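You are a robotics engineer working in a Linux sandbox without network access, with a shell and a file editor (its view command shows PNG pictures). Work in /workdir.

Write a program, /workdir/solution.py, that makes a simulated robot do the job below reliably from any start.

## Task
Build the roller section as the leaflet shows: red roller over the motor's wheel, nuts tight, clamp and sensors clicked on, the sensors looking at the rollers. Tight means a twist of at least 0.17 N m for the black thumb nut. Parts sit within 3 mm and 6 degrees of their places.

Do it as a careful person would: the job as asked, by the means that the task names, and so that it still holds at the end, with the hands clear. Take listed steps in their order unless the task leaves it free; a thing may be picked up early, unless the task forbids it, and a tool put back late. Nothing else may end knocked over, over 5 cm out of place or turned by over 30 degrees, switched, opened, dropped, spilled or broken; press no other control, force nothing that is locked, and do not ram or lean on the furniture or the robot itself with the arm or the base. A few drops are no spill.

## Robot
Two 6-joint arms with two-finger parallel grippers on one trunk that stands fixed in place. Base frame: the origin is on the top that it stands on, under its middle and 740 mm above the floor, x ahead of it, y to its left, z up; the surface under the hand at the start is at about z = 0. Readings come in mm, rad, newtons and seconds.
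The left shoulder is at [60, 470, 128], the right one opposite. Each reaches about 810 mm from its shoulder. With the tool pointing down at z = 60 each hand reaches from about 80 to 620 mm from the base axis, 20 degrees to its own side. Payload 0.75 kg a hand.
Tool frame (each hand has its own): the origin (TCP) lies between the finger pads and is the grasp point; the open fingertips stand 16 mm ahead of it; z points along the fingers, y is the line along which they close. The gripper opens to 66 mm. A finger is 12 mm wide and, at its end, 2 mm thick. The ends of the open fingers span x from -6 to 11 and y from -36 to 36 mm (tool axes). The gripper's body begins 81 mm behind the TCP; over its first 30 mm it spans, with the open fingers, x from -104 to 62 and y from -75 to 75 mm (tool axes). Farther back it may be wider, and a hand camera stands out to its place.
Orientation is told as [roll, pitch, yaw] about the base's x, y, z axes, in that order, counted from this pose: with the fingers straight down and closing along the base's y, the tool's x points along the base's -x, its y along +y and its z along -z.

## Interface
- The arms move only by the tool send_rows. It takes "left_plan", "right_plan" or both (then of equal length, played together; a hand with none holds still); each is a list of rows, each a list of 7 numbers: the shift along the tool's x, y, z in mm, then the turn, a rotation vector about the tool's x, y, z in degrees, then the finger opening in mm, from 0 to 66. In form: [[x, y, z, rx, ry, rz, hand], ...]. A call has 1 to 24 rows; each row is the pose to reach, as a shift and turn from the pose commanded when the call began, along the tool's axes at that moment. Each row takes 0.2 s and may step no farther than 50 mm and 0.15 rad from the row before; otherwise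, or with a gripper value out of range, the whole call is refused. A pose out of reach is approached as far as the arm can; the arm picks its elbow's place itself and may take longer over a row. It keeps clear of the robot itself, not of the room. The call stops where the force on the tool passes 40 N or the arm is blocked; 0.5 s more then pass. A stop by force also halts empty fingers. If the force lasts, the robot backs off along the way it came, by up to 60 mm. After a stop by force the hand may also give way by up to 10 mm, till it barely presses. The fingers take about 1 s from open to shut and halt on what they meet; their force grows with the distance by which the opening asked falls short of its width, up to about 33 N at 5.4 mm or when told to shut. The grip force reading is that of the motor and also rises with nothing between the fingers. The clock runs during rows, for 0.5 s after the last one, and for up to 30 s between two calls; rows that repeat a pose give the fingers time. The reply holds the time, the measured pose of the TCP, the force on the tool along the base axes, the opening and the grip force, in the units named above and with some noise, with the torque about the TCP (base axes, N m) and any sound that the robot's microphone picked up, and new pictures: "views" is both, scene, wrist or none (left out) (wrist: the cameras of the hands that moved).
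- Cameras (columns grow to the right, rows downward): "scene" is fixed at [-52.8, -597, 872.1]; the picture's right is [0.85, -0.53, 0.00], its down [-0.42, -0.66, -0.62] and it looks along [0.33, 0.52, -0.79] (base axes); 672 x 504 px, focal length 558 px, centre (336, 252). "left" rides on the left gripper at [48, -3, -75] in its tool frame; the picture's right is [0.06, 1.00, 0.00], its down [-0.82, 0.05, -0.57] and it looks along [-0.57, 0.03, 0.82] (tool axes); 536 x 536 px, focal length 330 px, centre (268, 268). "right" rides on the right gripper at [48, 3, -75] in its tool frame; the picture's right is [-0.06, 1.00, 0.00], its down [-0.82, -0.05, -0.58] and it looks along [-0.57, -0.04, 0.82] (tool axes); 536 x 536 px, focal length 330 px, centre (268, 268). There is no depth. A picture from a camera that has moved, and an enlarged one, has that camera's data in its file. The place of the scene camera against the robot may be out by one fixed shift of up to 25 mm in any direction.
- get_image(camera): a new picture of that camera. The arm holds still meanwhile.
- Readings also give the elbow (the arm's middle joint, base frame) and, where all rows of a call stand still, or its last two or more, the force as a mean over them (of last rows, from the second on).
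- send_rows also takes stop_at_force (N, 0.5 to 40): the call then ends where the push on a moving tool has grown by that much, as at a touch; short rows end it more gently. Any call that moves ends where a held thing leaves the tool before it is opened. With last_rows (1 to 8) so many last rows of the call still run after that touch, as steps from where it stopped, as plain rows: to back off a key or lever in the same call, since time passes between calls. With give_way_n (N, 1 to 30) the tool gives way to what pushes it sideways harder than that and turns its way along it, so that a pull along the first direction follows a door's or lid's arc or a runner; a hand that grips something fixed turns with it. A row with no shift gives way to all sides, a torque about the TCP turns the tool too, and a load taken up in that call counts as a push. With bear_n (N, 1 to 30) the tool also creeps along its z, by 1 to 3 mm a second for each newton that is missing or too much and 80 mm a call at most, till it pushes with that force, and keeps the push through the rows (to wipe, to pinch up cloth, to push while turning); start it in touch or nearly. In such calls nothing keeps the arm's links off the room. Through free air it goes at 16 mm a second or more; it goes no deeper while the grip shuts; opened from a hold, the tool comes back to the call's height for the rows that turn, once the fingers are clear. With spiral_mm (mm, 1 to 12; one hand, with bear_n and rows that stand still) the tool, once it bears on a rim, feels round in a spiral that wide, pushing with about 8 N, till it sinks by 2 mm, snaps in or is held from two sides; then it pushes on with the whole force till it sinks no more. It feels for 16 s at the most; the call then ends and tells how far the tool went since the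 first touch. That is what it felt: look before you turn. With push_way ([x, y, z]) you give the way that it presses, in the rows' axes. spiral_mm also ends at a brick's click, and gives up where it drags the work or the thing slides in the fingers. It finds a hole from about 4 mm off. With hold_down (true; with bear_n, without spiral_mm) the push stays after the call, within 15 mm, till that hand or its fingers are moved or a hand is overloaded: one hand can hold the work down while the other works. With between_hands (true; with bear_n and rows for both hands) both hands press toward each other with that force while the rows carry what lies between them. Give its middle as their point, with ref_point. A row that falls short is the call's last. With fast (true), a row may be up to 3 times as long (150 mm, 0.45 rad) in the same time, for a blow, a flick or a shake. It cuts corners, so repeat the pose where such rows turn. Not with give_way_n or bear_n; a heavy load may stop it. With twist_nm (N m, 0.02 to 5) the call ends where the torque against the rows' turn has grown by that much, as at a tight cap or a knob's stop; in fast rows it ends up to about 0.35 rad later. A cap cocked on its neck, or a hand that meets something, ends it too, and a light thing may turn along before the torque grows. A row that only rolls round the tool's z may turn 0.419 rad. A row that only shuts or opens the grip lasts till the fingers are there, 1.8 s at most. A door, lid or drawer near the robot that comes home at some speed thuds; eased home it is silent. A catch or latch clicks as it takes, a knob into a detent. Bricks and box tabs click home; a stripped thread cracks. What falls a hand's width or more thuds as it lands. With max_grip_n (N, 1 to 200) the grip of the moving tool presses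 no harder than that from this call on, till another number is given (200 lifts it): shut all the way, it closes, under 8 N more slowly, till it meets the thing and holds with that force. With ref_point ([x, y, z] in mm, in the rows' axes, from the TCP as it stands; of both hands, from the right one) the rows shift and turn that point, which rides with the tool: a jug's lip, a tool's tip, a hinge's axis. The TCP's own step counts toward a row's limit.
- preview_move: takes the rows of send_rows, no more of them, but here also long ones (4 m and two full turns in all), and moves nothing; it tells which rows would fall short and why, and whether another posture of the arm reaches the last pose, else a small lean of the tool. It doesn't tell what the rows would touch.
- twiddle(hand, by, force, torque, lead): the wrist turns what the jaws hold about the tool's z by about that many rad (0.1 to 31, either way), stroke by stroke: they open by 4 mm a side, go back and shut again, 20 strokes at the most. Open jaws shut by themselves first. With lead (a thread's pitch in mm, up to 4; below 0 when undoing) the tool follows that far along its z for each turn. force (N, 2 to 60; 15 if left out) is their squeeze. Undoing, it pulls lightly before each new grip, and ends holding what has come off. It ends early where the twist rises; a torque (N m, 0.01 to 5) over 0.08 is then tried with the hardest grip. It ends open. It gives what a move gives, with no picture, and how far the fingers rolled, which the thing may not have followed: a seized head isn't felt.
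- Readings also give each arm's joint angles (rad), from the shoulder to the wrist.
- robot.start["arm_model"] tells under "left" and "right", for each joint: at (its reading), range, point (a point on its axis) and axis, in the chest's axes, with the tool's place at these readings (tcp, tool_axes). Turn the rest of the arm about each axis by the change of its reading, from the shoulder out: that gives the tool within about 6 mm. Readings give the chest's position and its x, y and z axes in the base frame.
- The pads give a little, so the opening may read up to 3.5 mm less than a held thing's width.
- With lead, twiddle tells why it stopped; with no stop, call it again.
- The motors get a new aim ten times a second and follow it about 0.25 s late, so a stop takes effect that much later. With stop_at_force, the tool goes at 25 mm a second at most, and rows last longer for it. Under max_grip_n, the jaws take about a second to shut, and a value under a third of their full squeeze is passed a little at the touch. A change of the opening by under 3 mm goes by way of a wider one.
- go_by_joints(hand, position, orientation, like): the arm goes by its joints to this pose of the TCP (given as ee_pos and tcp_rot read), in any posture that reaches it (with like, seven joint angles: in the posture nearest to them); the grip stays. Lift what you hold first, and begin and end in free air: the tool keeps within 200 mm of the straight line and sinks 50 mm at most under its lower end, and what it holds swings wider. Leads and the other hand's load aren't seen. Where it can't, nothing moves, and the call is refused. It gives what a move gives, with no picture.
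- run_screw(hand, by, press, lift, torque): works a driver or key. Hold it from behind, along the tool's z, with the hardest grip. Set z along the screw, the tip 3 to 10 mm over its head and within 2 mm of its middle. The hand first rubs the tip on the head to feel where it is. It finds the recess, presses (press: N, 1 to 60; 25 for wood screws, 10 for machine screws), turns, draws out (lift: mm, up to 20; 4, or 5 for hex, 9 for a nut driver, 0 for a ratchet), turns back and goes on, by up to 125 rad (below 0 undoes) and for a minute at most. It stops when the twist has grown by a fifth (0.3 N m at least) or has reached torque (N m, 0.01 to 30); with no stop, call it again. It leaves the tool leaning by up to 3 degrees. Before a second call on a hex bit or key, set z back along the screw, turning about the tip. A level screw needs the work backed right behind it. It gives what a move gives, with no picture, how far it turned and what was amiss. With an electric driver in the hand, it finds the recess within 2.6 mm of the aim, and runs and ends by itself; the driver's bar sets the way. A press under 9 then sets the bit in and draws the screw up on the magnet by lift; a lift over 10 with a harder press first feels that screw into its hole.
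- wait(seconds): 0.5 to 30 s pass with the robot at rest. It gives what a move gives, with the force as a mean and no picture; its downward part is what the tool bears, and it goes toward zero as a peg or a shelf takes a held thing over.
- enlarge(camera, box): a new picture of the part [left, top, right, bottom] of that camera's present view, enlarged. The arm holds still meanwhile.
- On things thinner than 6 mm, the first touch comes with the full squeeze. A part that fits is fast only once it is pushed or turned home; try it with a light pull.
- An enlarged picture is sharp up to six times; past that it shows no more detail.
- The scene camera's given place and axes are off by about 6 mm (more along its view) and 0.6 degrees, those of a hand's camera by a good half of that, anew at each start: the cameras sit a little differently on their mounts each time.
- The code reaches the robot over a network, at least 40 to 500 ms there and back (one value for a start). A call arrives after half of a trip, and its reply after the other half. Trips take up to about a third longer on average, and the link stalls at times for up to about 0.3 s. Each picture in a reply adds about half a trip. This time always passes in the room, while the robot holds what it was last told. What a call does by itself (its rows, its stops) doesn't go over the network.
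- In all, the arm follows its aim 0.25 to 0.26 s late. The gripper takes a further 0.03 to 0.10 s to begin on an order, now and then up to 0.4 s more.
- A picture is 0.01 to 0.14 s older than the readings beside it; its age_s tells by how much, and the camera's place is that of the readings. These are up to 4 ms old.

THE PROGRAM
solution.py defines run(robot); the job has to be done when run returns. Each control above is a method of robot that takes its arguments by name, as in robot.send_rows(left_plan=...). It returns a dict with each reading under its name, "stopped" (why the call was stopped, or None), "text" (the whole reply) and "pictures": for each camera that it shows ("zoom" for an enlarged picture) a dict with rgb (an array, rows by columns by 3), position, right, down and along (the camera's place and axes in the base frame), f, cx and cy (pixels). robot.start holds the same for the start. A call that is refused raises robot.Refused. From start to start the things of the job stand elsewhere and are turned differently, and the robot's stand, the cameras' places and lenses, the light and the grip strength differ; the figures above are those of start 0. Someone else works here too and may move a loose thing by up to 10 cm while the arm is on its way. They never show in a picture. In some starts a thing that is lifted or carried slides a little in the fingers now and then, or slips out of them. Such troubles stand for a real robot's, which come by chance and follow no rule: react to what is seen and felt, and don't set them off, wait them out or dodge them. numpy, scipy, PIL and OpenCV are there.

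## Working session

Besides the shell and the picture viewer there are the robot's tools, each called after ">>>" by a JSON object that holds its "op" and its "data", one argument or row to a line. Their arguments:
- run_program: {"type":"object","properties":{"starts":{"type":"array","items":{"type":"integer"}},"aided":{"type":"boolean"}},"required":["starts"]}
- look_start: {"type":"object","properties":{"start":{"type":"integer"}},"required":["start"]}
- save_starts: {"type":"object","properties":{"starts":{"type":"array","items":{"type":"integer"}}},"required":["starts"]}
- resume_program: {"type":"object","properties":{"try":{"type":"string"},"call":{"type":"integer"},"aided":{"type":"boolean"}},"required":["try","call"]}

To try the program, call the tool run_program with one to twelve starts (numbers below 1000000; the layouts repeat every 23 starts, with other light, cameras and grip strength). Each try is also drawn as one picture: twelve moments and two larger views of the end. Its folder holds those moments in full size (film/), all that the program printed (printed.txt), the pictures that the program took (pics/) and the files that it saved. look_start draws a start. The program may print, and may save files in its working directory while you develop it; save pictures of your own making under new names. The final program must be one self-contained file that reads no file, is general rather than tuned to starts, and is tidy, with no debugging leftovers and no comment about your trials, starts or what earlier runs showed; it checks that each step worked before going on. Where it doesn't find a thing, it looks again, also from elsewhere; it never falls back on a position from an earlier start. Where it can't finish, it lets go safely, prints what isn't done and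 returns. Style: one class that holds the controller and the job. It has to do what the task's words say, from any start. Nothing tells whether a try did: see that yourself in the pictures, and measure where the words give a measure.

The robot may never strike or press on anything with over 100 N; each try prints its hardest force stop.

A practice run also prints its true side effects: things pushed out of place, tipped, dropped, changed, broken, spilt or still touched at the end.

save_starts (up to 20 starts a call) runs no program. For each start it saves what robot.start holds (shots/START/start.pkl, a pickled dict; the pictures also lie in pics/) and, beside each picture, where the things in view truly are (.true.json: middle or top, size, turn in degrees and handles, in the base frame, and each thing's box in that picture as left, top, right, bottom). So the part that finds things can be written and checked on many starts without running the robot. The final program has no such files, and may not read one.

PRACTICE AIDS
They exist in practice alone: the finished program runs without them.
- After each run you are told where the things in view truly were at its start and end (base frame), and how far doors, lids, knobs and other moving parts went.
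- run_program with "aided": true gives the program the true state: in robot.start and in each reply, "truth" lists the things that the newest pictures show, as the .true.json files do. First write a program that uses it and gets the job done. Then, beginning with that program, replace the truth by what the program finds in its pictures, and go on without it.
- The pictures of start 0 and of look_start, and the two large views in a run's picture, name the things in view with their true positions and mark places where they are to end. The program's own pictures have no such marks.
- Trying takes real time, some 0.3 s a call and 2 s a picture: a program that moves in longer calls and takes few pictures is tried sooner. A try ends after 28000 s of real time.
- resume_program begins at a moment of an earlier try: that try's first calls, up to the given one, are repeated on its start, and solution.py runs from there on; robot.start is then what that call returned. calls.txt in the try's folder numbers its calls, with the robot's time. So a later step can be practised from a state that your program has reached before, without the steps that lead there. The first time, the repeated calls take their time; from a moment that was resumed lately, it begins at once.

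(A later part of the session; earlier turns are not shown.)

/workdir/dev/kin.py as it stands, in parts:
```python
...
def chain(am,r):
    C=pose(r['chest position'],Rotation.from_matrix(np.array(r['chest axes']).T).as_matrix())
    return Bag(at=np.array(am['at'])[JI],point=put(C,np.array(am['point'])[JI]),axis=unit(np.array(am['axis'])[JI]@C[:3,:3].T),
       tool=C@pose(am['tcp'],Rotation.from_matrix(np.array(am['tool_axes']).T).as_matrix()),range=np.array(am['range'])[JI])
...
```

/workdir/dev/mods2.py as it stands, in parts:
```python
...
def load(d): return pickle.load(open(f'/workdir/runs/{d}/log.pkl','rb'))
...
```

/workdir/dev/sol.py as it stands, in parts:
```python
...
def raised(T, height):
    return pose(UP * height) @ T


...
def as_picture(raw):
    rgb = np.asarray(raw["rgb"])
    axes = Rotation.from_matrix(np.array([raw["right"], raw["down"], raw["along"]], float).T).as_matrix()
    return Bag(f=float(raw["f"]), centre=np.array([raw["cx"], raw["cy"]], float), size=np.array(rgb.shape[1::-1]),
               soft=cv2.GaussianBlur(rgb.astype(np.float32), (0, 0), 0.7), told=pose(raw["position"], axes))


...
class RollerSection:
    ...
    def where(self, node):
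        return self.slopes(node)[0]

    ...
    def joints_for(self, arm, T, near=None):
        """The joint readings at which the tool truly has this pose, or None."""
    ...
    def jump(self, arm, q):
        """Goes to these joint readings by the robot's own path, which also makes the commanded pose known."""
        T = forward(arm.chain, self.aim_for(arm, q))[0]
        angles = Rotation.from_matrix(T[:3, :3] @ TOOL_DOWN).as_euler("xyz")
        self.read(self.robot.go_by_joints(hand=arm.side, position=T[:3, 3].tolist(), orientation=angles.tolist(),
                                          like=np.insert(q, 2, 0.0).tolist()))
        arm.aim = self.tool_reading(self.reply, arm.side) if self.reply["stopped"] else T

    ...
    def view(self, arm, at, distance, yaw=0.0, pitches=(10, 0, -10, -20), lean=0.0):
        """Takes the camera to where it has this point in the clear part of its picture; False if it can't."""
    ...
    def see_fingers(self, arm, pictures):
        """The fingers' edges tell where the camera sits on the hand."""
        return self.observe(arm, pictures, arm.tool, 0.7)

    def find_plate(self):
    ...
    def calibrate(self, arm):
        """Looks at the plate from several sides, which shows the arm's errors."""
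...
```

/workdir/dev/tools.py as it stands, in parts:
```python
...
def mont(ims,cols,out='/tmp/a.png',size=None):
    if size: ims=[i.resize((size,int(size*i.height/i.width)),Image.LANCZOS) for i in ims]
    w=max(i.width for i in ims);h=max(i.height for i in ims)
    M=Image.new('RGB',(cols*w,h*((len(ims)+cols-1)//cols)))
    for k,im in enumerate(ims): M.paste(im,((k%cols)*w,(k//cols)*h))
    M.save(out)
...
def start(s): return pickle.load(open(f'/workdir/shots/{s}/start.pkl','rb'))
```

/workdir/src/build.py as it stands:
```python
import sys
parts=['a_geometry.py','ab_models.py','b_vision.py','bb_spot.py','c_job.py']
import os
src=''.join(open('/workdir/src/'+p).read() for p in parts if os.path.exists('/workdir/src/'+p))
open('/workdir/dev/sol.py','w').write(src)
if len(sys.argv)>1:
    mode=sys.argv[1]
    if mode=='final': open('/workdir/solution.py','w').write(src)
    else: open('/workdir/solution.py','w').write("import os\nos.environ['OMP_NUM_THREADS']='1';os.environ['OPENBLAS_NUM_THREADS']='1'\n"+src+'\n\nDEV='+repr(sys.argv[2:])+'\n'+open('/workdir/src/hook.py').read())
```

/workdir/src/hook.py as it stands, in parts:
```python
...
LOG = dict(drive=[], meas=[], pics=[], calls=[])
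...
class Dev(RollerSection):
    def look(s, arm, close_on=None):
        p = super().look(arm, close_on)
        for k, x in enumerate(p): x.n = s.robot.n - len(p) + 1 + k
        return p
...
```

>>> {"op": "run_program", "data": {
  "starts": [0,3]
}}

```text
start 0: the program ran to its end; ended at 134 s after 58 calls; force stops 0; side effects: none; picture: runs/009_start0/film.png
truly, at the start (base frame, mm): gear motor middle [176.0, -264.0, 20.0], turned -73.0 degrees; pink side frame middle [488.0, 209.0, 35.0], turned -88.0 degrees; green side frame middle [471.0, -161.0, 35.0], turned -92.0 degrees; red drive roller middle [329.0, 386.0, 15.0], turned -105.0 degrees; steel roller middle [246.0, 461.0, 15.0], turned -105.0 degrees; steel roller middle [233.0, 413.0, 15.0], turned -105.0 degrees; steel roller middle [219.0, 365.0, 15.0], turned -105.0 degrees; steel roller middle [342.0, 434.0, 15.0], turned -105.0 degrees; steel roller middle [316.0, 338.0, 15.0], turned -105.0 degrees; guide rail middle [276.0, 269.0, 6.0], turned -8.0 degrees; end stop middle [497.0, 509.0, 9.0], turned -93.0 degrees; guide rail middle [320.0, -181.0, 6.0], turned -7.0 degrees; end stop middle [503.0, -376.0, 9.0], turned -95.0 degrees; motor clamp middle [208.0, -378.0, 18.0], turned -110.0 degrees; black thumb nut middle [417.0, -237.0, 8.0], turned 81.0 degrees; black thumb nut middle [401.0, -285.0, 8.0], turned 60.0 degrees
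truly, at the end (base frame, mm): gear motor middle [176.0, -264.0, 20.0], turned -73.0 degrees; pink side frame middle [488.0, 209.0, 35.0], turned -88.0 degrees; green side frame middle [471.0, -161.0, 35.0], turned -92.0 degrees; red drive roller middle [329.0, 386.0, 15.0], turned -105.0 degrees; steel roller middle [246.0, 461.0, 15.0], turned -105.0 degrees; steel roller middle [233.0, 413.0, 15.0], turned -105.0 degrees; steel roller middle [219.0, 365.0, 15.0], turned -105.0 degrees; steel roller middle [342.0, 434.0, 15.0], turned -105.0 degrees; steel roller middle [316.0, 338.0, 15.0], turned -105.0 degrees; guide rail middle [276.0, 269.0, 6.0], turned -8.0 degrees; end stop middle [497.0, 509.0, 9.0], turned -93.0 degrees; guide rail middle [320.0, -181.0, 6.0], turned -7.0 degrees; end stop middle [503.0, -376.0, 9.0], turned -95.0 degrees; motor clamp middle [208.0, -378.0, 18.0], turned -110.0 degrees; black thumb nut middle [417.0, -237.0, 8.0], turned 81.0 degrees; black thumb nut middle [401.0, -285.0, 8.0], turned 60.0 degrees

start 3: the program ran to its end; ended at 142 s after 59 calls; force stops 0; side effects: none; picture: runs/009_start3/film.png
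truly, at the start (base frame, mm): gear motor middle [153.0, -186.0, 20.0], turned -72.0 degrees; pink side frame middle [472.0, 263.0, 35.0], turned -92.0 degrees; green side frame middle [474.0, -126.0, 35.0], turned -93.0 degrees; red drive roller middle [355.0, 437.0, 15.0], turned -62.0 degrees; steel roller middle [243.0, 435.0, 15.0], turned -62.0 degrees; steel roller middle [266.0, 391.0, 15.0], turned -62.0 degrees; steel roller middle [290.0, 346.0, 15.0], turned -62.0 degrees; steel roller middle [332.0, 481.0, 15.0], turned -62.0 degrees; steel roller middle [378.0, 393.0, 15.0], turned -62.0 degrees; guide rail middle [302.0, 283.0, 6.0], turned -1.0 degrees; end stop middle [589.0, 463.0, 9.0], turned -74.0 degrees; guide rail middle [321.0, -194.0, 6.0], turned -1.0 degrees; end stop middle [521.0, -343.0, 9.0], turned -118.0 degrees; black thumb nut middle [392.0, -243.0, 8.0], turned 106.0 degrees; black thumb nut middle [445.0, -342.0, 8.0], turned 80.0 degrees; black thumb nut middle [423.0, -421.0, 8.0], turned 110.0 degrees
truly, at the end (base frame, mm): gear motor middle [153.0, -186.0, 20.0], turned -72.0 degrees; pink side frame middle [472.0, 263.0, 35.0], turned -92.0 degrees; green side frame middle [474.0, -126.0, 35.0], turned -93.0 degrees; red drive roller middle [355.0, 437.0, 15.0], turned -62.0 degrees; steel roller middle [243.0, 435.0, 15.0], turned -62.0 degrees; steel roller middle [266.0, 391.0, 15.0], turned -62.0 degrees; steel roller middle [290.0, 346.0, 15.0], turned -62.0 degrees; steel roller middle [332.0, 481.0, 15.0], turned -62.0 degrees; steel roller middle [378.0, 393.0, 15.0], turned -62.0 degrees; guide rail middle [302.0, 283.0, 6.0], turned -1.0 degrees; end stop middle [589.0, 463.0, 9.0], turned -74.0 degrees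; guide rail middle [321.0, -194.0, 6.0], turned -1.0 degrees; end stop middle [521.0, -343.0, 9.0], turned -118.0 degrees; motor clamp middle [230.0, -403.0, 18.0], turned -121.0 degrees; black thumb nut middle [392.0, -243.0, 8.0], turned 106.0 degrees; black thumb nut middle [445.0, -342.0, 8.0], turned 80.0 degrees
```

```bash
cd /workdir/runs; cut -c1-220 009_start0/dev.txt; ls 009_start0 009_start0/pics | head -60
```

```text
   pic [0] l fingers sup 0.84 n 182 move [1.88 1.45 0.69 | -0.05 0.32 0.12] sd [0.06 0.05 0.15 | 0.10 0.12 0.08] 
   pic [0] r fingers sup 0.79 n 180 move [-1.10 -4.83 -0.09 | -0.09 0.03 0.39] sd [0.07 0.06 0.16 | 0.11 0.12 0.09] 
#2 t=2 cpu=1 find_plate
   #3 send_rows: None right joints allow a turn about the tool's z of: [2.967, -2.967]
   #4 send_rows: None left joints allow a turn about the tool's z of: [4.014, -1.92]
   pic [5] l plate sup 0.92 n 663 move [-1.01 -4.29 1.18 | -1.03 -1.15 -0.22] sd [0.20 0.12 0.32 | 0.28 0.15 0.06] 
#5 t=8 cpu=2 calibrate left
   #6 send_rows: None left joints allow a turn about the tool's z of: [3.84, -2.094]
   pic [7] l fingers sup 0.81 n 180 move [-0.03 -0.01 -0.09 | -0.03 0.04 -0.05] sd [0.05 0.04 0.11 | 0.08 0.09 0.06] 
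   pic [7] l plate sup 0.96 n 656 move [-0.80 -2.07 0.22 | 0.09 -0.08 0.13] sd [0.16 0.09 0.30 | 0.21 0.11 0.05] 
   #8 send_rows: None left joints allow a turn about the tool's z of: [3.142, -2.793]
   pic [9] l plate sup 0.98 n 639 move [-1.76 0.90 1.68 | 0.23 -0.19 0.45] sd [0.09 0.07 0.25 | 0.21 0.12 0.04] 
   #10 send_rows: None left joints allow a turn about the tool's z of: [3.84, -2.269]
   pic [11] l plate sup 0.95 n 626 move [0.45 0.73 0.82 | 0.13 0.11 -0.01] sd [0.09 0.08 0.26 | 0.16 0.11 0.05] 
   #12 send_rows: None left joints allow a turn about the tool's z of: [2.269, -3.665]
   pic [13] l plate sup 0.97 n 779 move [-0.61 -1.31 -0.04 | -0.03 -0.07 -0.29] sd [0.12 0.06 0.18 | 0.13 0.08 0.04] 
   #14 send_rows: None left joints allow a turn about the tool's z of: [1.396, -4.712]
   pic [15] l plate sup 0.95 n 632 move [0.67 -0.09 1.45 | -0.14 -0.22 0.09] sd [0.13 0.11 0.24 | 0.12 0.09 0.06] 
   #16 send_rows: None left joints allow a turn about the tool's z of: [3.316, -2.618]
   #17 send_rows: None left joints allow a turn about the tool's z of: [4.887, -1.047]
   pic [18] l plate sup 0.95 n 576 move [-0.64 0.69 -0.08 | 0.09 0.03 0.13] sd [0.11 0.11 0.27 | 0.14 0.12 0.07] 
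   #19 send_rows: None left joints allow a turn about the tool's z of: [5.236, -0.698]
   pic [20] l plate sup 0.96 n 398 move [-0.10 0.52 0.26 | -0.05 0.01 0.09] sd [0.08 0.13 0.25 | 0.10 0.09 0.07] 
   #21 send_rows: None left joints allow a turn about the tool's z of: [3.665, -2.269]
   #22 send_rows: None left joints allow a turn about the tool's z of: [3.491, -2.443]
   pic [23] l plate sup 0.95 n 701 move [-0.29 0.17 0.23 | 0.05 -0.02 0.11] sd [0.09 0.04 0.18 | 0.14 0.10 0.03] 
   pic [23] l fingers sup 0.78 n 175 move [-0.01 0.00 -0.07 | 0.00 0.04 0.00] sd [0.04 0.03 0.09 | 0.05 0.06 0.05] 
#23 t=49 cpu=6 survey left
   #24 send_rows: None left joints allow a turn about the tool's z of: [3.491, -2.443]
   pic [25] l pink frame sup 0.86 n 176 move [-3.44 1.23 -0.55 | 0.25 0.09 0.51] sd [0.20 0.12 0.40 | 0.14 0.14 0.06] 
   pic [25] l sensor sup 0.03 n 27 move [2.34 4.42 0.12 | 0.02 -0.00 2.50] sd [0.57 0.99 1.08 | 0.26 0.27 3.37] 
   pic [25] l sensor sup 0.01 n 28 move [-5.49 2.74 0.02 | 0.00 0.02 1.35] sd [0.92 1.30 1.02 | 0.27 0.27 3.85] 
   pic [25] l nut sup 0.03 n 11 move [2.82 5.42 -0.03 | 0.02 -0.00 0.41] sd [1.00 0.94 0.88 | 0.27 0.27 5.02] 
   #26 send_rows: None left joints allow a turn about the tool's z of: [3.142, -2.967]
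   pic [27] l stop sup 0.79 n 83 move [-0.46 -1.49 0.31 | 0.03 -0.04 1.75] sd [0.27 0.15 0.63 | 0.27 0.24 0.19] 
   pic [27] l motor sup 0.05 n 30 move [4.75 3.40 0.32 | 0.04 -0.05 -3.28] sd [0.85 0.75 0.96 | 0.27 0.26 1.47] 
   pic [27] l steel roller sup 0.08 n 35 move [0.72 2.86 -0.33 | 0.01 0.01 -2.17] sd [0.80 1.42 2.07 | 0.26 0.27 2.37] 
   pic [27] l steel roller sup 0.61 n 10 move [5.20 0.19 0.60 | -0.03 -0.03 6.88] sd [1.72 2.99 2.07 | 0.27 0.26 0.89] 
   #28 send_rows: None left joints allow a turn about the tool's z of: [3.316, -2.618]
   pic [29] l rail sup 0.51 n 81 move [1.27 -0.25 0.75 | 0.13 -0.02 0.53] sd [0.32 0.20 0.85 | 0.26 0.27 0.13] 
   pic [29] l rail sup 0.51 n 80 move [2.50 1.70 0.79 | -0.12 -0.01 -2.32] sd [0.31 0.20 0.85 | 0.26 0.27 0.14] 
   pic [29] l clamp sup 0.48 n 35 move [1.26 0.23 0.01 | 0.01 0.00 0.91] sd [0.28 0.23 0.84 | 0.27 0.27 0.53] 
   pic [29] l sensor sup 0.15 n 19 move [-2.93 -3.52 -0.23 | -0.03 0.02 1.45] sd [0.60 0.50 0.96 | 0.27 0.27 2.64] 
   pic [29] l steel roller sup 0.74 n 36 move [-2.37 -2.17 2.01 | 0.07 -0.01 1.32] sd [0.68 0.42 1.57 | 0.27 0.27 0.45] 
   #30 send_rows: None left joints allow a turn about the tool's z of: [3.491, -2.443]
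   pic [31] l rail sup 0.95 n 108 move [-2.41 1.60 -1.94 | 0.24 -0.11 0.72] sd [0.21 0.12 0.64 | 0.26 0.25 0.08] 
   pic [31] l rail sup 0.75 n 88 move [-1.21 -0.99 -0.94 | -0.18 0.06 -2.28] sd [4.11 0.17 1.07 | 0.27 0.29 0.09] 
   pic [31] l clamp sup 0.54 n 32 move [0.91 -2.59 0.89 | -0.08 -0.04 -0.42] sd [0.42 0.47 0.96 | 0.29 0.27 0.61] 
   pic [31] l steel roller sup 0.87 n 50 move [-0.76 -0.51 -0.10 | -0.03 0.01 0.30] sd [0.37 0.14 1.02 | 0.29 0.27 0.24] 
   pic [31] l steel roller sup 0.89 n 25 move [-0.76 0.85 0.19 | -0.01 0.00 0.03] sd [0.83 0.83 1.55 | 0.29 0.27 0.41] 
   pic [31] l steel roller sup 0.88 n 49 move [1.19 0.11 -0.85 | -0.02 -0.00 0.36] sd [0.21 0.14 1.12 | 0.29 0.27 0.21] 
#31 t=68 cpu=14 calibrate right
   #32 send_rows: None left joints allow a turn about the tool's z of: [2.793, -3.142]
   #33 send_rows: None right joints allow a turn about the tool's z of: [1.92, -4.014]
   pic [34] r fingers sup 0.68 n 167 move [-0.01 0.01 -0.02 | -0.03 -0.02 0.04] sd [0.05 0.04 0.12 | 0.08 0.10 0.07] 
   pic [34] r plate sup 0.97 n 703 move [14.03 -6.89 5.59 | -1.63 0.32 -4.49] sd [0.21 0.14 0.28 | 0.22 0.14 0.07] 
   #35 send_rows: None right joints allow a turn about the tool's z of: [2.618, -3.491]
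   pic [36] r plate sup 0.99 n 589 move [2.65 -1.01 -1.34 | 0.19 -0.10 -0.02] sd [0.10 0.07 0.22 | 0.21 0.11 0.04] 
   #37 send_rows: None right joints allow a turn about the tool's z of: [1.92, -4.014]
   pic [38] r plate sup 0.97 n 570 move [1.67 -0.31 -2.95 | -0.07 -0.22 -0.11] sd [0.13 0.07 0.26 | 0.16 0.10 0.04] 
   #39 send_rows: None right joints allow a turn about the tool's z of: [3.491, -2.443]
   pic [40] r plate sup 0.99 n 765 move [0.71 -1.28 0.11 | -0.28 0.02 0.06] sd [0.16 0.06 0.17 | 0.14 0.08 0.04] 
   #41 send_rows: None right joints allow a turn about the tool's z of: [4.363, -1.571]
   pic [42] r plate sup 0.96 n 617 move [0.76 -0.18 -1.00 | -0.04 -0.18 -0.07] sd [0.13 0.10 0.21 | 0.12 0.08 0.05] 
   #43 send_rows: None right joints allow a turn about the tool's z of: [2.443, -3.665]
   #44 send_rows: None right joints allow a turn about the tool's z of: [0.873, -5.061]
   pic [45] r plate sup 0.97 n 491 move [-0.01 0.49 0.14 | 0.04 -0.02 0.05] sd [0.15 0.10 0.26 | 0.14 0.11 0.06] 
   #46 send_rows: None right joints allow a turn about the tool's z of: [0.524, -5.411]
   pic [47] r plate sup 0.97 n 362 move [0.25 0.27 -0.65 | -0.08 -0.07 -0.02] sd [0.10 0.13 0.24 | 0.10 0.09 0.07] 
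   #48 send_rows: None right joints allow a turn about the tool's z of: [2.094, -3.84]
   #49 send_rows: None right joints allow a turn about the tool's z of: [2.094, -3.84]
   pic [50] r plate sup 0.97 n 711 move [-0.10 -0.71 0.06 | -0.10 0.08 0.00] sd [0.14 0.04 0.16 | 0.14 0.08 0.03] 
   pic [50] r fingers sup 0.85 n 175 move [-0.01 0.01 -0.13 | 0.03 -0.00 0.03] sd [0.04 0.04 0.10 | 0.06 0.07 0.06] 
#50 t=115 cpu=17 survey right
   #51 send_rows: None right joints allow a turn about the tool's z of: [2.443, -3.491]
   pic [52] r green frame sup 0.86 n 194 move [-5.41 2.69 -0.27 | 0.40 -0.12 1.38] sd [0.24 0.11 0.55 | 0.12 0.19 0.05] 
   pic [52] r stop sup 0.75 n 37 move [-0.11 1.68 0.21 | 0.03 0.17 -0.61] sd [0.44 0.23 0.84 | 0.26 0.25 0.35] 
   pic [52] r nut sup 0.76 n 16 move [-0.47 -0.92 -0.28 | -0.01 -0.01 -2.67] sd [0.17 0.18 0.75 | 0.26 0.27 1.96] 
   pic [52] r nut sup 0.79 n 15 move [-0.58 -0.58 -0.87 | -0.02 -0.03 -1.60] sd [0.21 0.23 0.77 | 0.26 0.27 2.91] 
   #53 send_rows: None right joints allow a turn about the tool's z of: [2.793, -3.142]
   pic [54] r motor sup 0.06 n 88 move [1.59 0.52 -0.10 | 0.01 -0.02 -8.43] sd [0.54 0.65 0.99 | 0.26 0.26 0.99] 
   #55 send_rows: None right joints allow a turn about the tool's z of: [2.618, -3.491]
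   pic [56] r motor sup 0.49 n 38 move [-2.20 0.52 0.03 | 0.02 -0.00 8.17] sd [0.44 0.83 1.08 | 0.26 0.28 0.38] 
   pic [56] r nut sup 0.70 n 16 move [-0.02 0.30 -0.50 | 0.00 -0.01 -4.35] sd [0.19 0.21 0.89 | 0.27 0.28 2.14] 
   pic [56] r nut sup 0.72 n 14 move [-0.01 -0.11 -0.93 | -0.01 -0.00 -0.66] sd [0.19 0.31 0.88 | 0.27 0.28 4.45] 
   #57 send_rows: None right joints allow a turn about the tool's z of: [2.269, -3.665]
   pic [58] r clamp sup 0.88 n 31 move [0.09 0.07 1.32 | 0.15 -0.02 -4.65] sd [0.20 0.19 0.86 | 0.25 0.26 0.36] 
   pic [58] r sensor sup 0.03 n 28 move [-0.34 -0.73 -0.01 | -0.01 0.00 -1.13] sd [0.62 0.96 1.21 | 0.30 0.27 2.57] 
   pic [58] r motor sup 0.84 n 50 move [-0.33 0.31 0.35 | -0.04 0.02 3.71] sd [0.17 0.15 0.54 | 0.29 0.24 0.21] 
left errors [ 0.44  0.83 -0.21 -1.67  0.7   3.32] [-0.73 -0.31  0.19 -0.08  0.23  0.05] [-0.02 -0.11  0.17 -0.03] mount [-1.40 1.25 0.54 | -0.32 -0.08 -0.11] drag [[-1.0, 3.8, -0.3, 0.2, -1.7, -1.8], [-0.7, -4.5, -2.6, -
right errors [ 0.77  0.65 -0.28 -1.08 -1.6  -2.95] [-0.12 -0.28 -0.27  0.06  0.21  0.02] [ 0.01  0.11 -0.17  0.17] mount [4.67 -1.32 -0.61 | -0.04 0.06 -0.40] drag [[-0.2, -1.7, -1.4, 0.1, 0.5, 0.4], [-0.8, -1.3, -2.4, -
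plate [306.00 41.35 13.02 | 0.00 0.01 -89.48]
pink frame [491.85 214.64 -0.55 | 0.12 0.27 92.99] 
stop [496.86 512.57 0.31 | 0.05 -0.01 87.89] 
steel roller [593.94 648.18 15.60 | -0.01 -0.05 96.88] 
steel roller [244.32 461.01 17.01 | 0.07 0.04 76.32] 
rail [277.68 272.90 -1.94 | 0.19 0.36 173.44] 
rail [293.36 271.27 -0.94 | -0.18 0.06 -6.70] 
steel roller [231.39 415.43 14.90 | -0.03 -0.02 75.30] 
steel roller [338.91 438.85 15.19 | -0.01 -0.01 75.03] 
steel roller [219.10 367.43 14.15 | -0.01 -0.01 75.36] 
green frame [472.65 -157.36 -0.27 | 0.41 0.21 88.73] 
stop [506.74 -370.06 0.21 | -0.10 0.16 85.53] 
nut [420.49 -234.48 -0.28 | -0.01 -0.01 -10.17] 
nut [404.51 -282.56 -0.87 | -0.01 -0.03 20.90] 
nut [336.65 -297.23 -0.50 | 0.00 -0.01 10.65] 
nut [344.95 -401.46 -0.93 | -0.01 -0.00 6.84] 
clamp [212.99 -376.96 1.32 | 0.14 0.08 70.35] 
motor [176.64 -264.86 0.35 | -0.02 0.04 -71.29] 
calls 58 t 134.0 cpu 26.561958601
009_start0:
calls.txt
dev.txt
film
film.png
log.pkl
pics
printed.txt
solution.py

009_start0/pics:
000_left.json
000_left.png
000_right.json
000_right.png
000_scene.json
000_scene.png
006_left.json
006_left.png
009_left.json
009_left.png
011_left.json
011_left.png
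014_left.json
014_left.png
017_left.json
017_left.png
019_left.json
019_left.png
023_left.json
023_left.png
026_left.json
026_left.png
030_left.json
030_left.png
033_left.json
033_left.png
036_left.json
036_left.png
038_left.json
038_left.png
041_left.json
041_left.png
045_right.json
045_right.png
048_right.json
048_right.png
050_right.json
050_right.png
053_right.json
053_right.png
055_right.json
055_right.png
059_right.json
059_right.png
062_right.json
062_right.png
066_right.json
066_right.png
068_right.json
```

View /workdir/runs/009_start0/film.png

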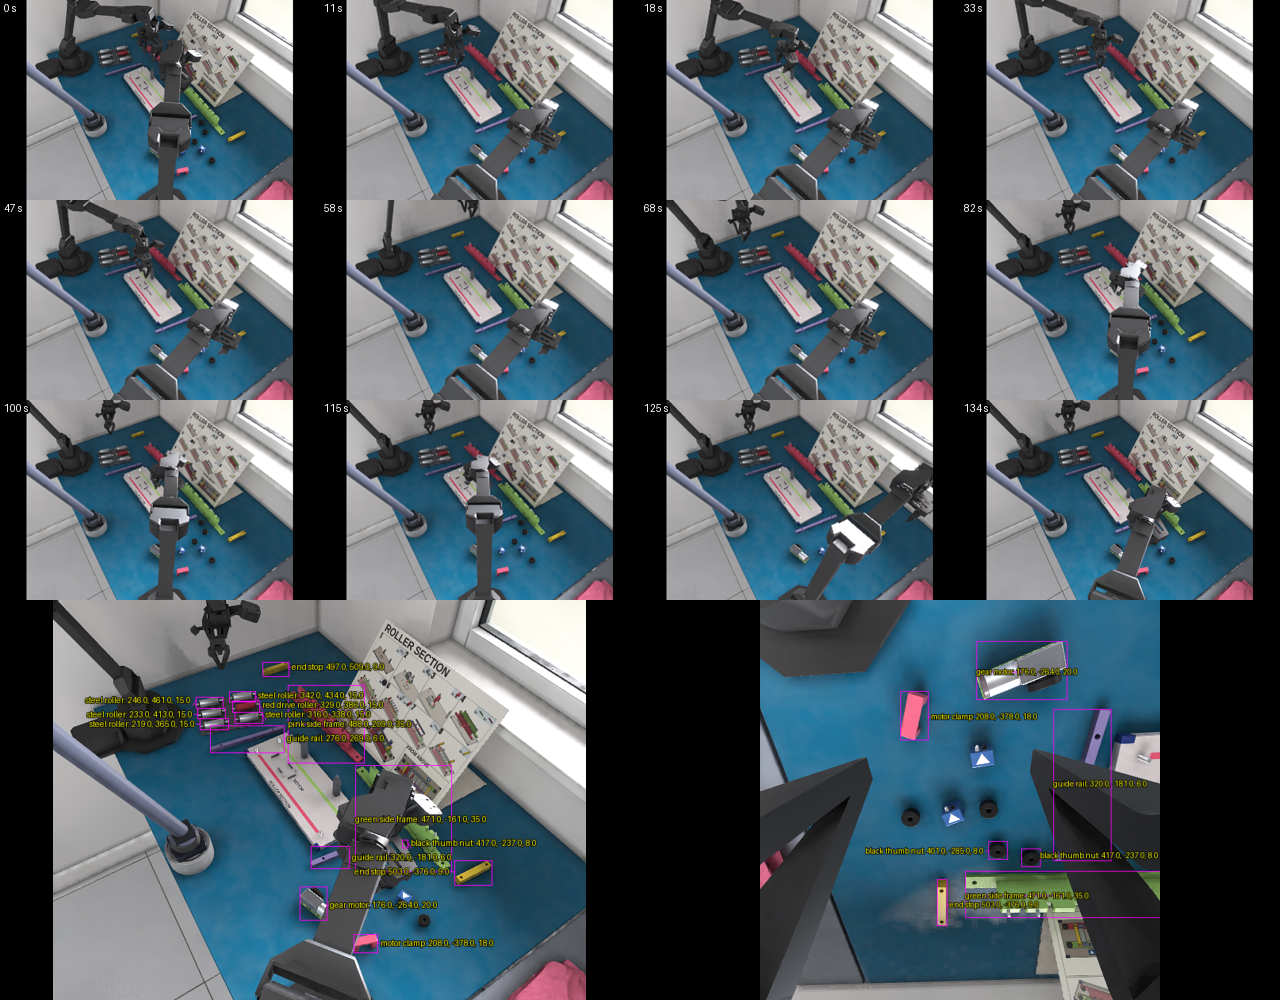

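```bash
cd /workdir/dev; cat ../runs/009_start0/calls.txt | head -20 | cut -c1-150; cat ../runs/009_start0/pics/006_left.json; cat >> tools.py <<'EOF'

class Run:
    def __init__(s, name):
        s.dir='/workdir/runs/'+name; s.log=pickle.load(open(s.dir+'/log.pkl','rb'))
        files=sorted(f for f in glob.glob(s.dir+'/pics/*.png') if not os.path.basename(f).startswith('000'))
        s.raw={r['n']:r for r in s.log['raw']}
        s.files=dict(zip(sorted(s.raw),files)); s.meas=s.log['meas']
        if len(files)!=len(s.raw): print('mismatch',len(files),len(s.raw))
    def pic(s,n):
        r=dict(s.raw[n]); r['rgb']=np.array(Image.open(s.files[n]).convert('RGB')); p=as_picture(r); p.rgb=r['rgb']; return p
    def im(s,n,rot=True):
        im=Image.open(s.files[n]).convert('RGB'); im=im.rotate(180) if rot else im
        ImageDraw.Draw(im).text((3,3),str(n),fill=(255,255,0)); return im
EOF
python -c "
from tools import *
r=Run('009_start0')
mont([r.im(n) for n in (25,27,29,31,52,54,56,58)],4,size=480)"
```

```text
1 1.0 s go_by_joints
2 2.0 s go_by_joints
3 5.7 s send_rows
4 8.1 s send_rows
5 8.3 s get_image
6 11.2 s send_rows
7 11.4 s get_image
8 14.9 s send_rows
9 15.1 s get_image
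10 18.4 s send_rows
11 18.5 s get_image
12 23.6 s send_rows
13 23.8 s get_image
14 27.7 s send_rows
15 27.9 s get_image
16 33.1 s send_rows
17 37.8 s send_rows
18 37.9 s get_image
19 41.4 s send_rows
20 41.5 s get_image
{"position": [200.7, 44.3, 316.4], "right": [0.1163, 0.9932, -0.0002], "down": [0.8118, -0.0949, 0.5761], "along": [0.5722, -0.0671, -0.8174], "f": 330.4, "cx": 268.0, "cy": 268.0, "age_s": 0.022}
```

View /tmp/a.png

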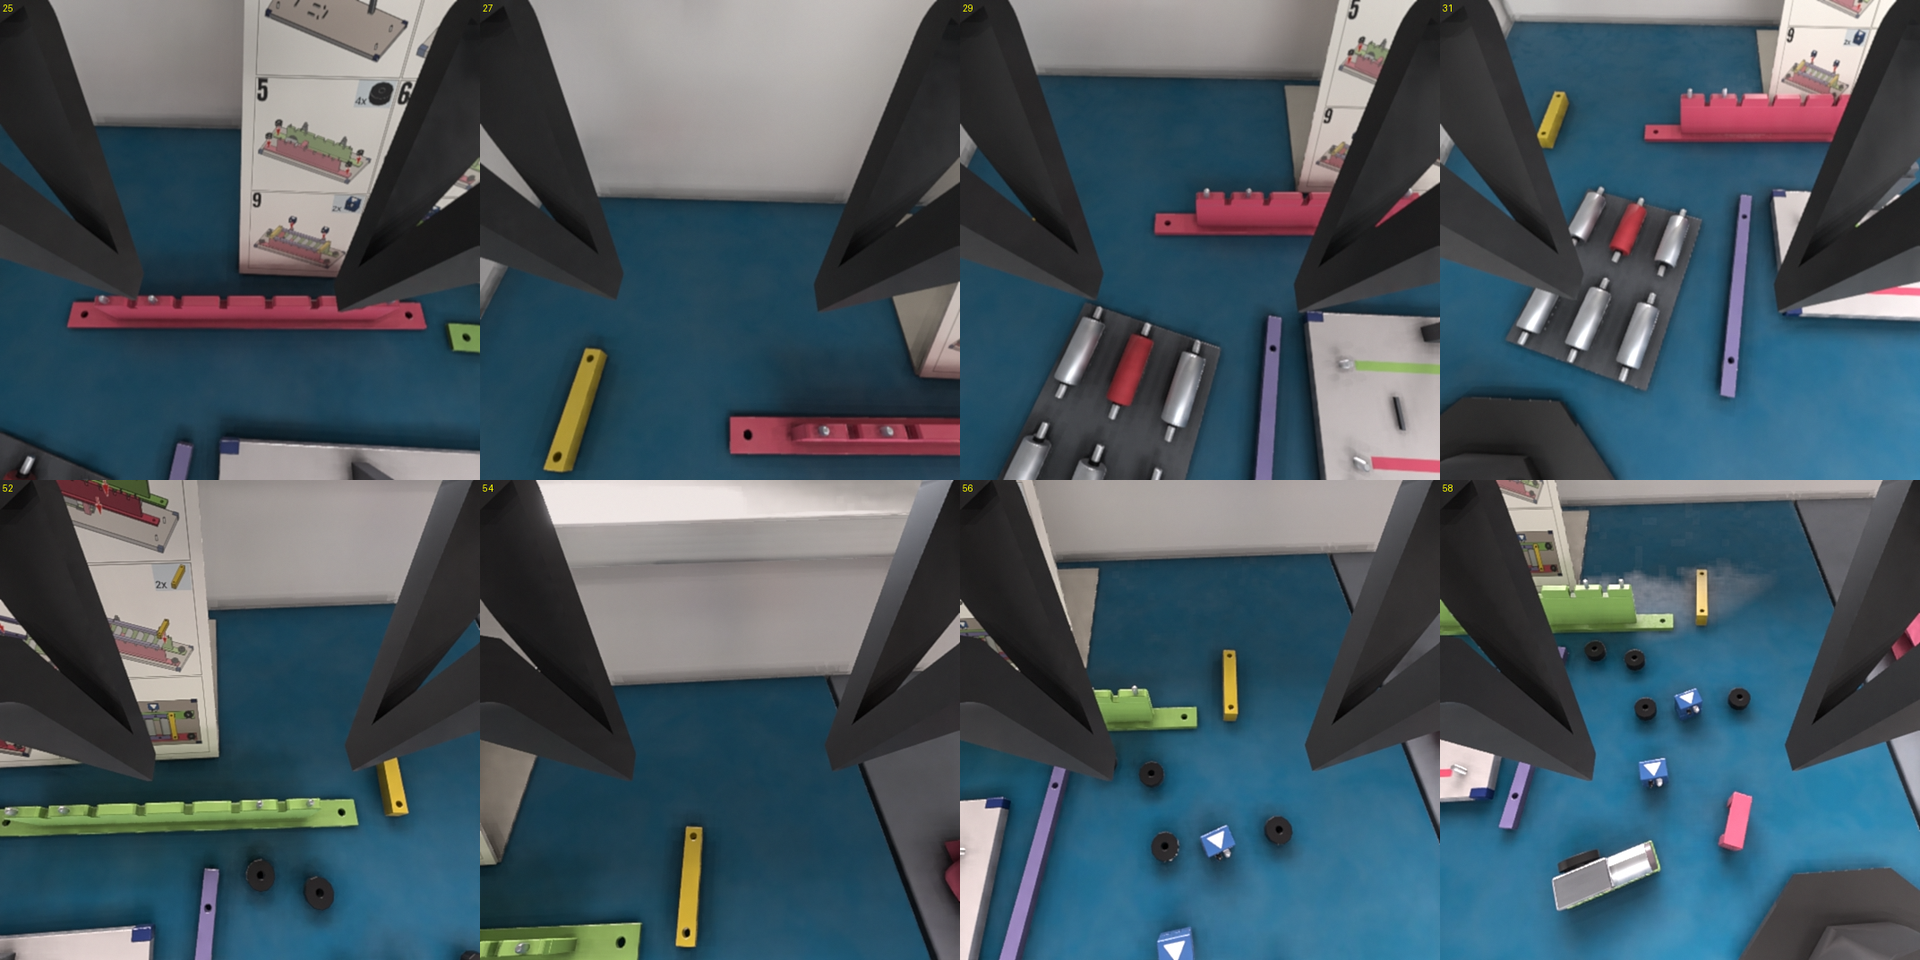

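```bash
cd /workdir/src; cat > experiments.py <<'EOF'
def data(job):
    for arm in job.arms:
        job.see_fingers(arm, [as_picture(job.robot.start["pictures"][arm.side])])
        job.jump(arm, job.joints_for(arm, raised(job.where(arm.tool), 5)))
    job.find_plate()
    LOG['views'] = []
    for arm in job.arms:
        job.calibrate(arm)
        side = np.sign(arm.chain.point[0, 1])
        for x, y, d, yaw, pitches in ((450, 200, 330, 0, (10, 0, -10, -20)), (520, 400, 330, 0, (10, 0, -10, -20)), (370, 340, 330, 0, (15, 10, 0)), (220, 330, 330, 0, (10, 0, -10, -20)), (290, 270, 330, 90, (10, 0, -10)), (290, 380, 220, 30, (10, 0, -10))):
            if job.view(arm, np.array([x, side * y, 0.0]), d, -side * yaw, pitches):
                p = job.look(arm)[0]
                LOG['views'].append(dict(n=p.n, side=arm.side, camera=job.where(arm.camera), mount=arm.camera.T, width=arm.width, plate=job.where(job.plate), q=arm.q))
EOF
sed -i "s/extra = \[l for l in t.split('\\\\n') if l and not l.startswith((/extra = [l for l in t.split('\\\\n') if l and 'joints allow' not in l and not l.startswith((/" hook.py; grep -n "extra =" hook.py; python build.py dev data
```

```text
20:            extra = [l for l in t.split('\n') if l and 'joints allow' not in l and not l.startswith(('t:', 'left_', 'right_', 'chest', 'picture', 'Picture'))]
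```

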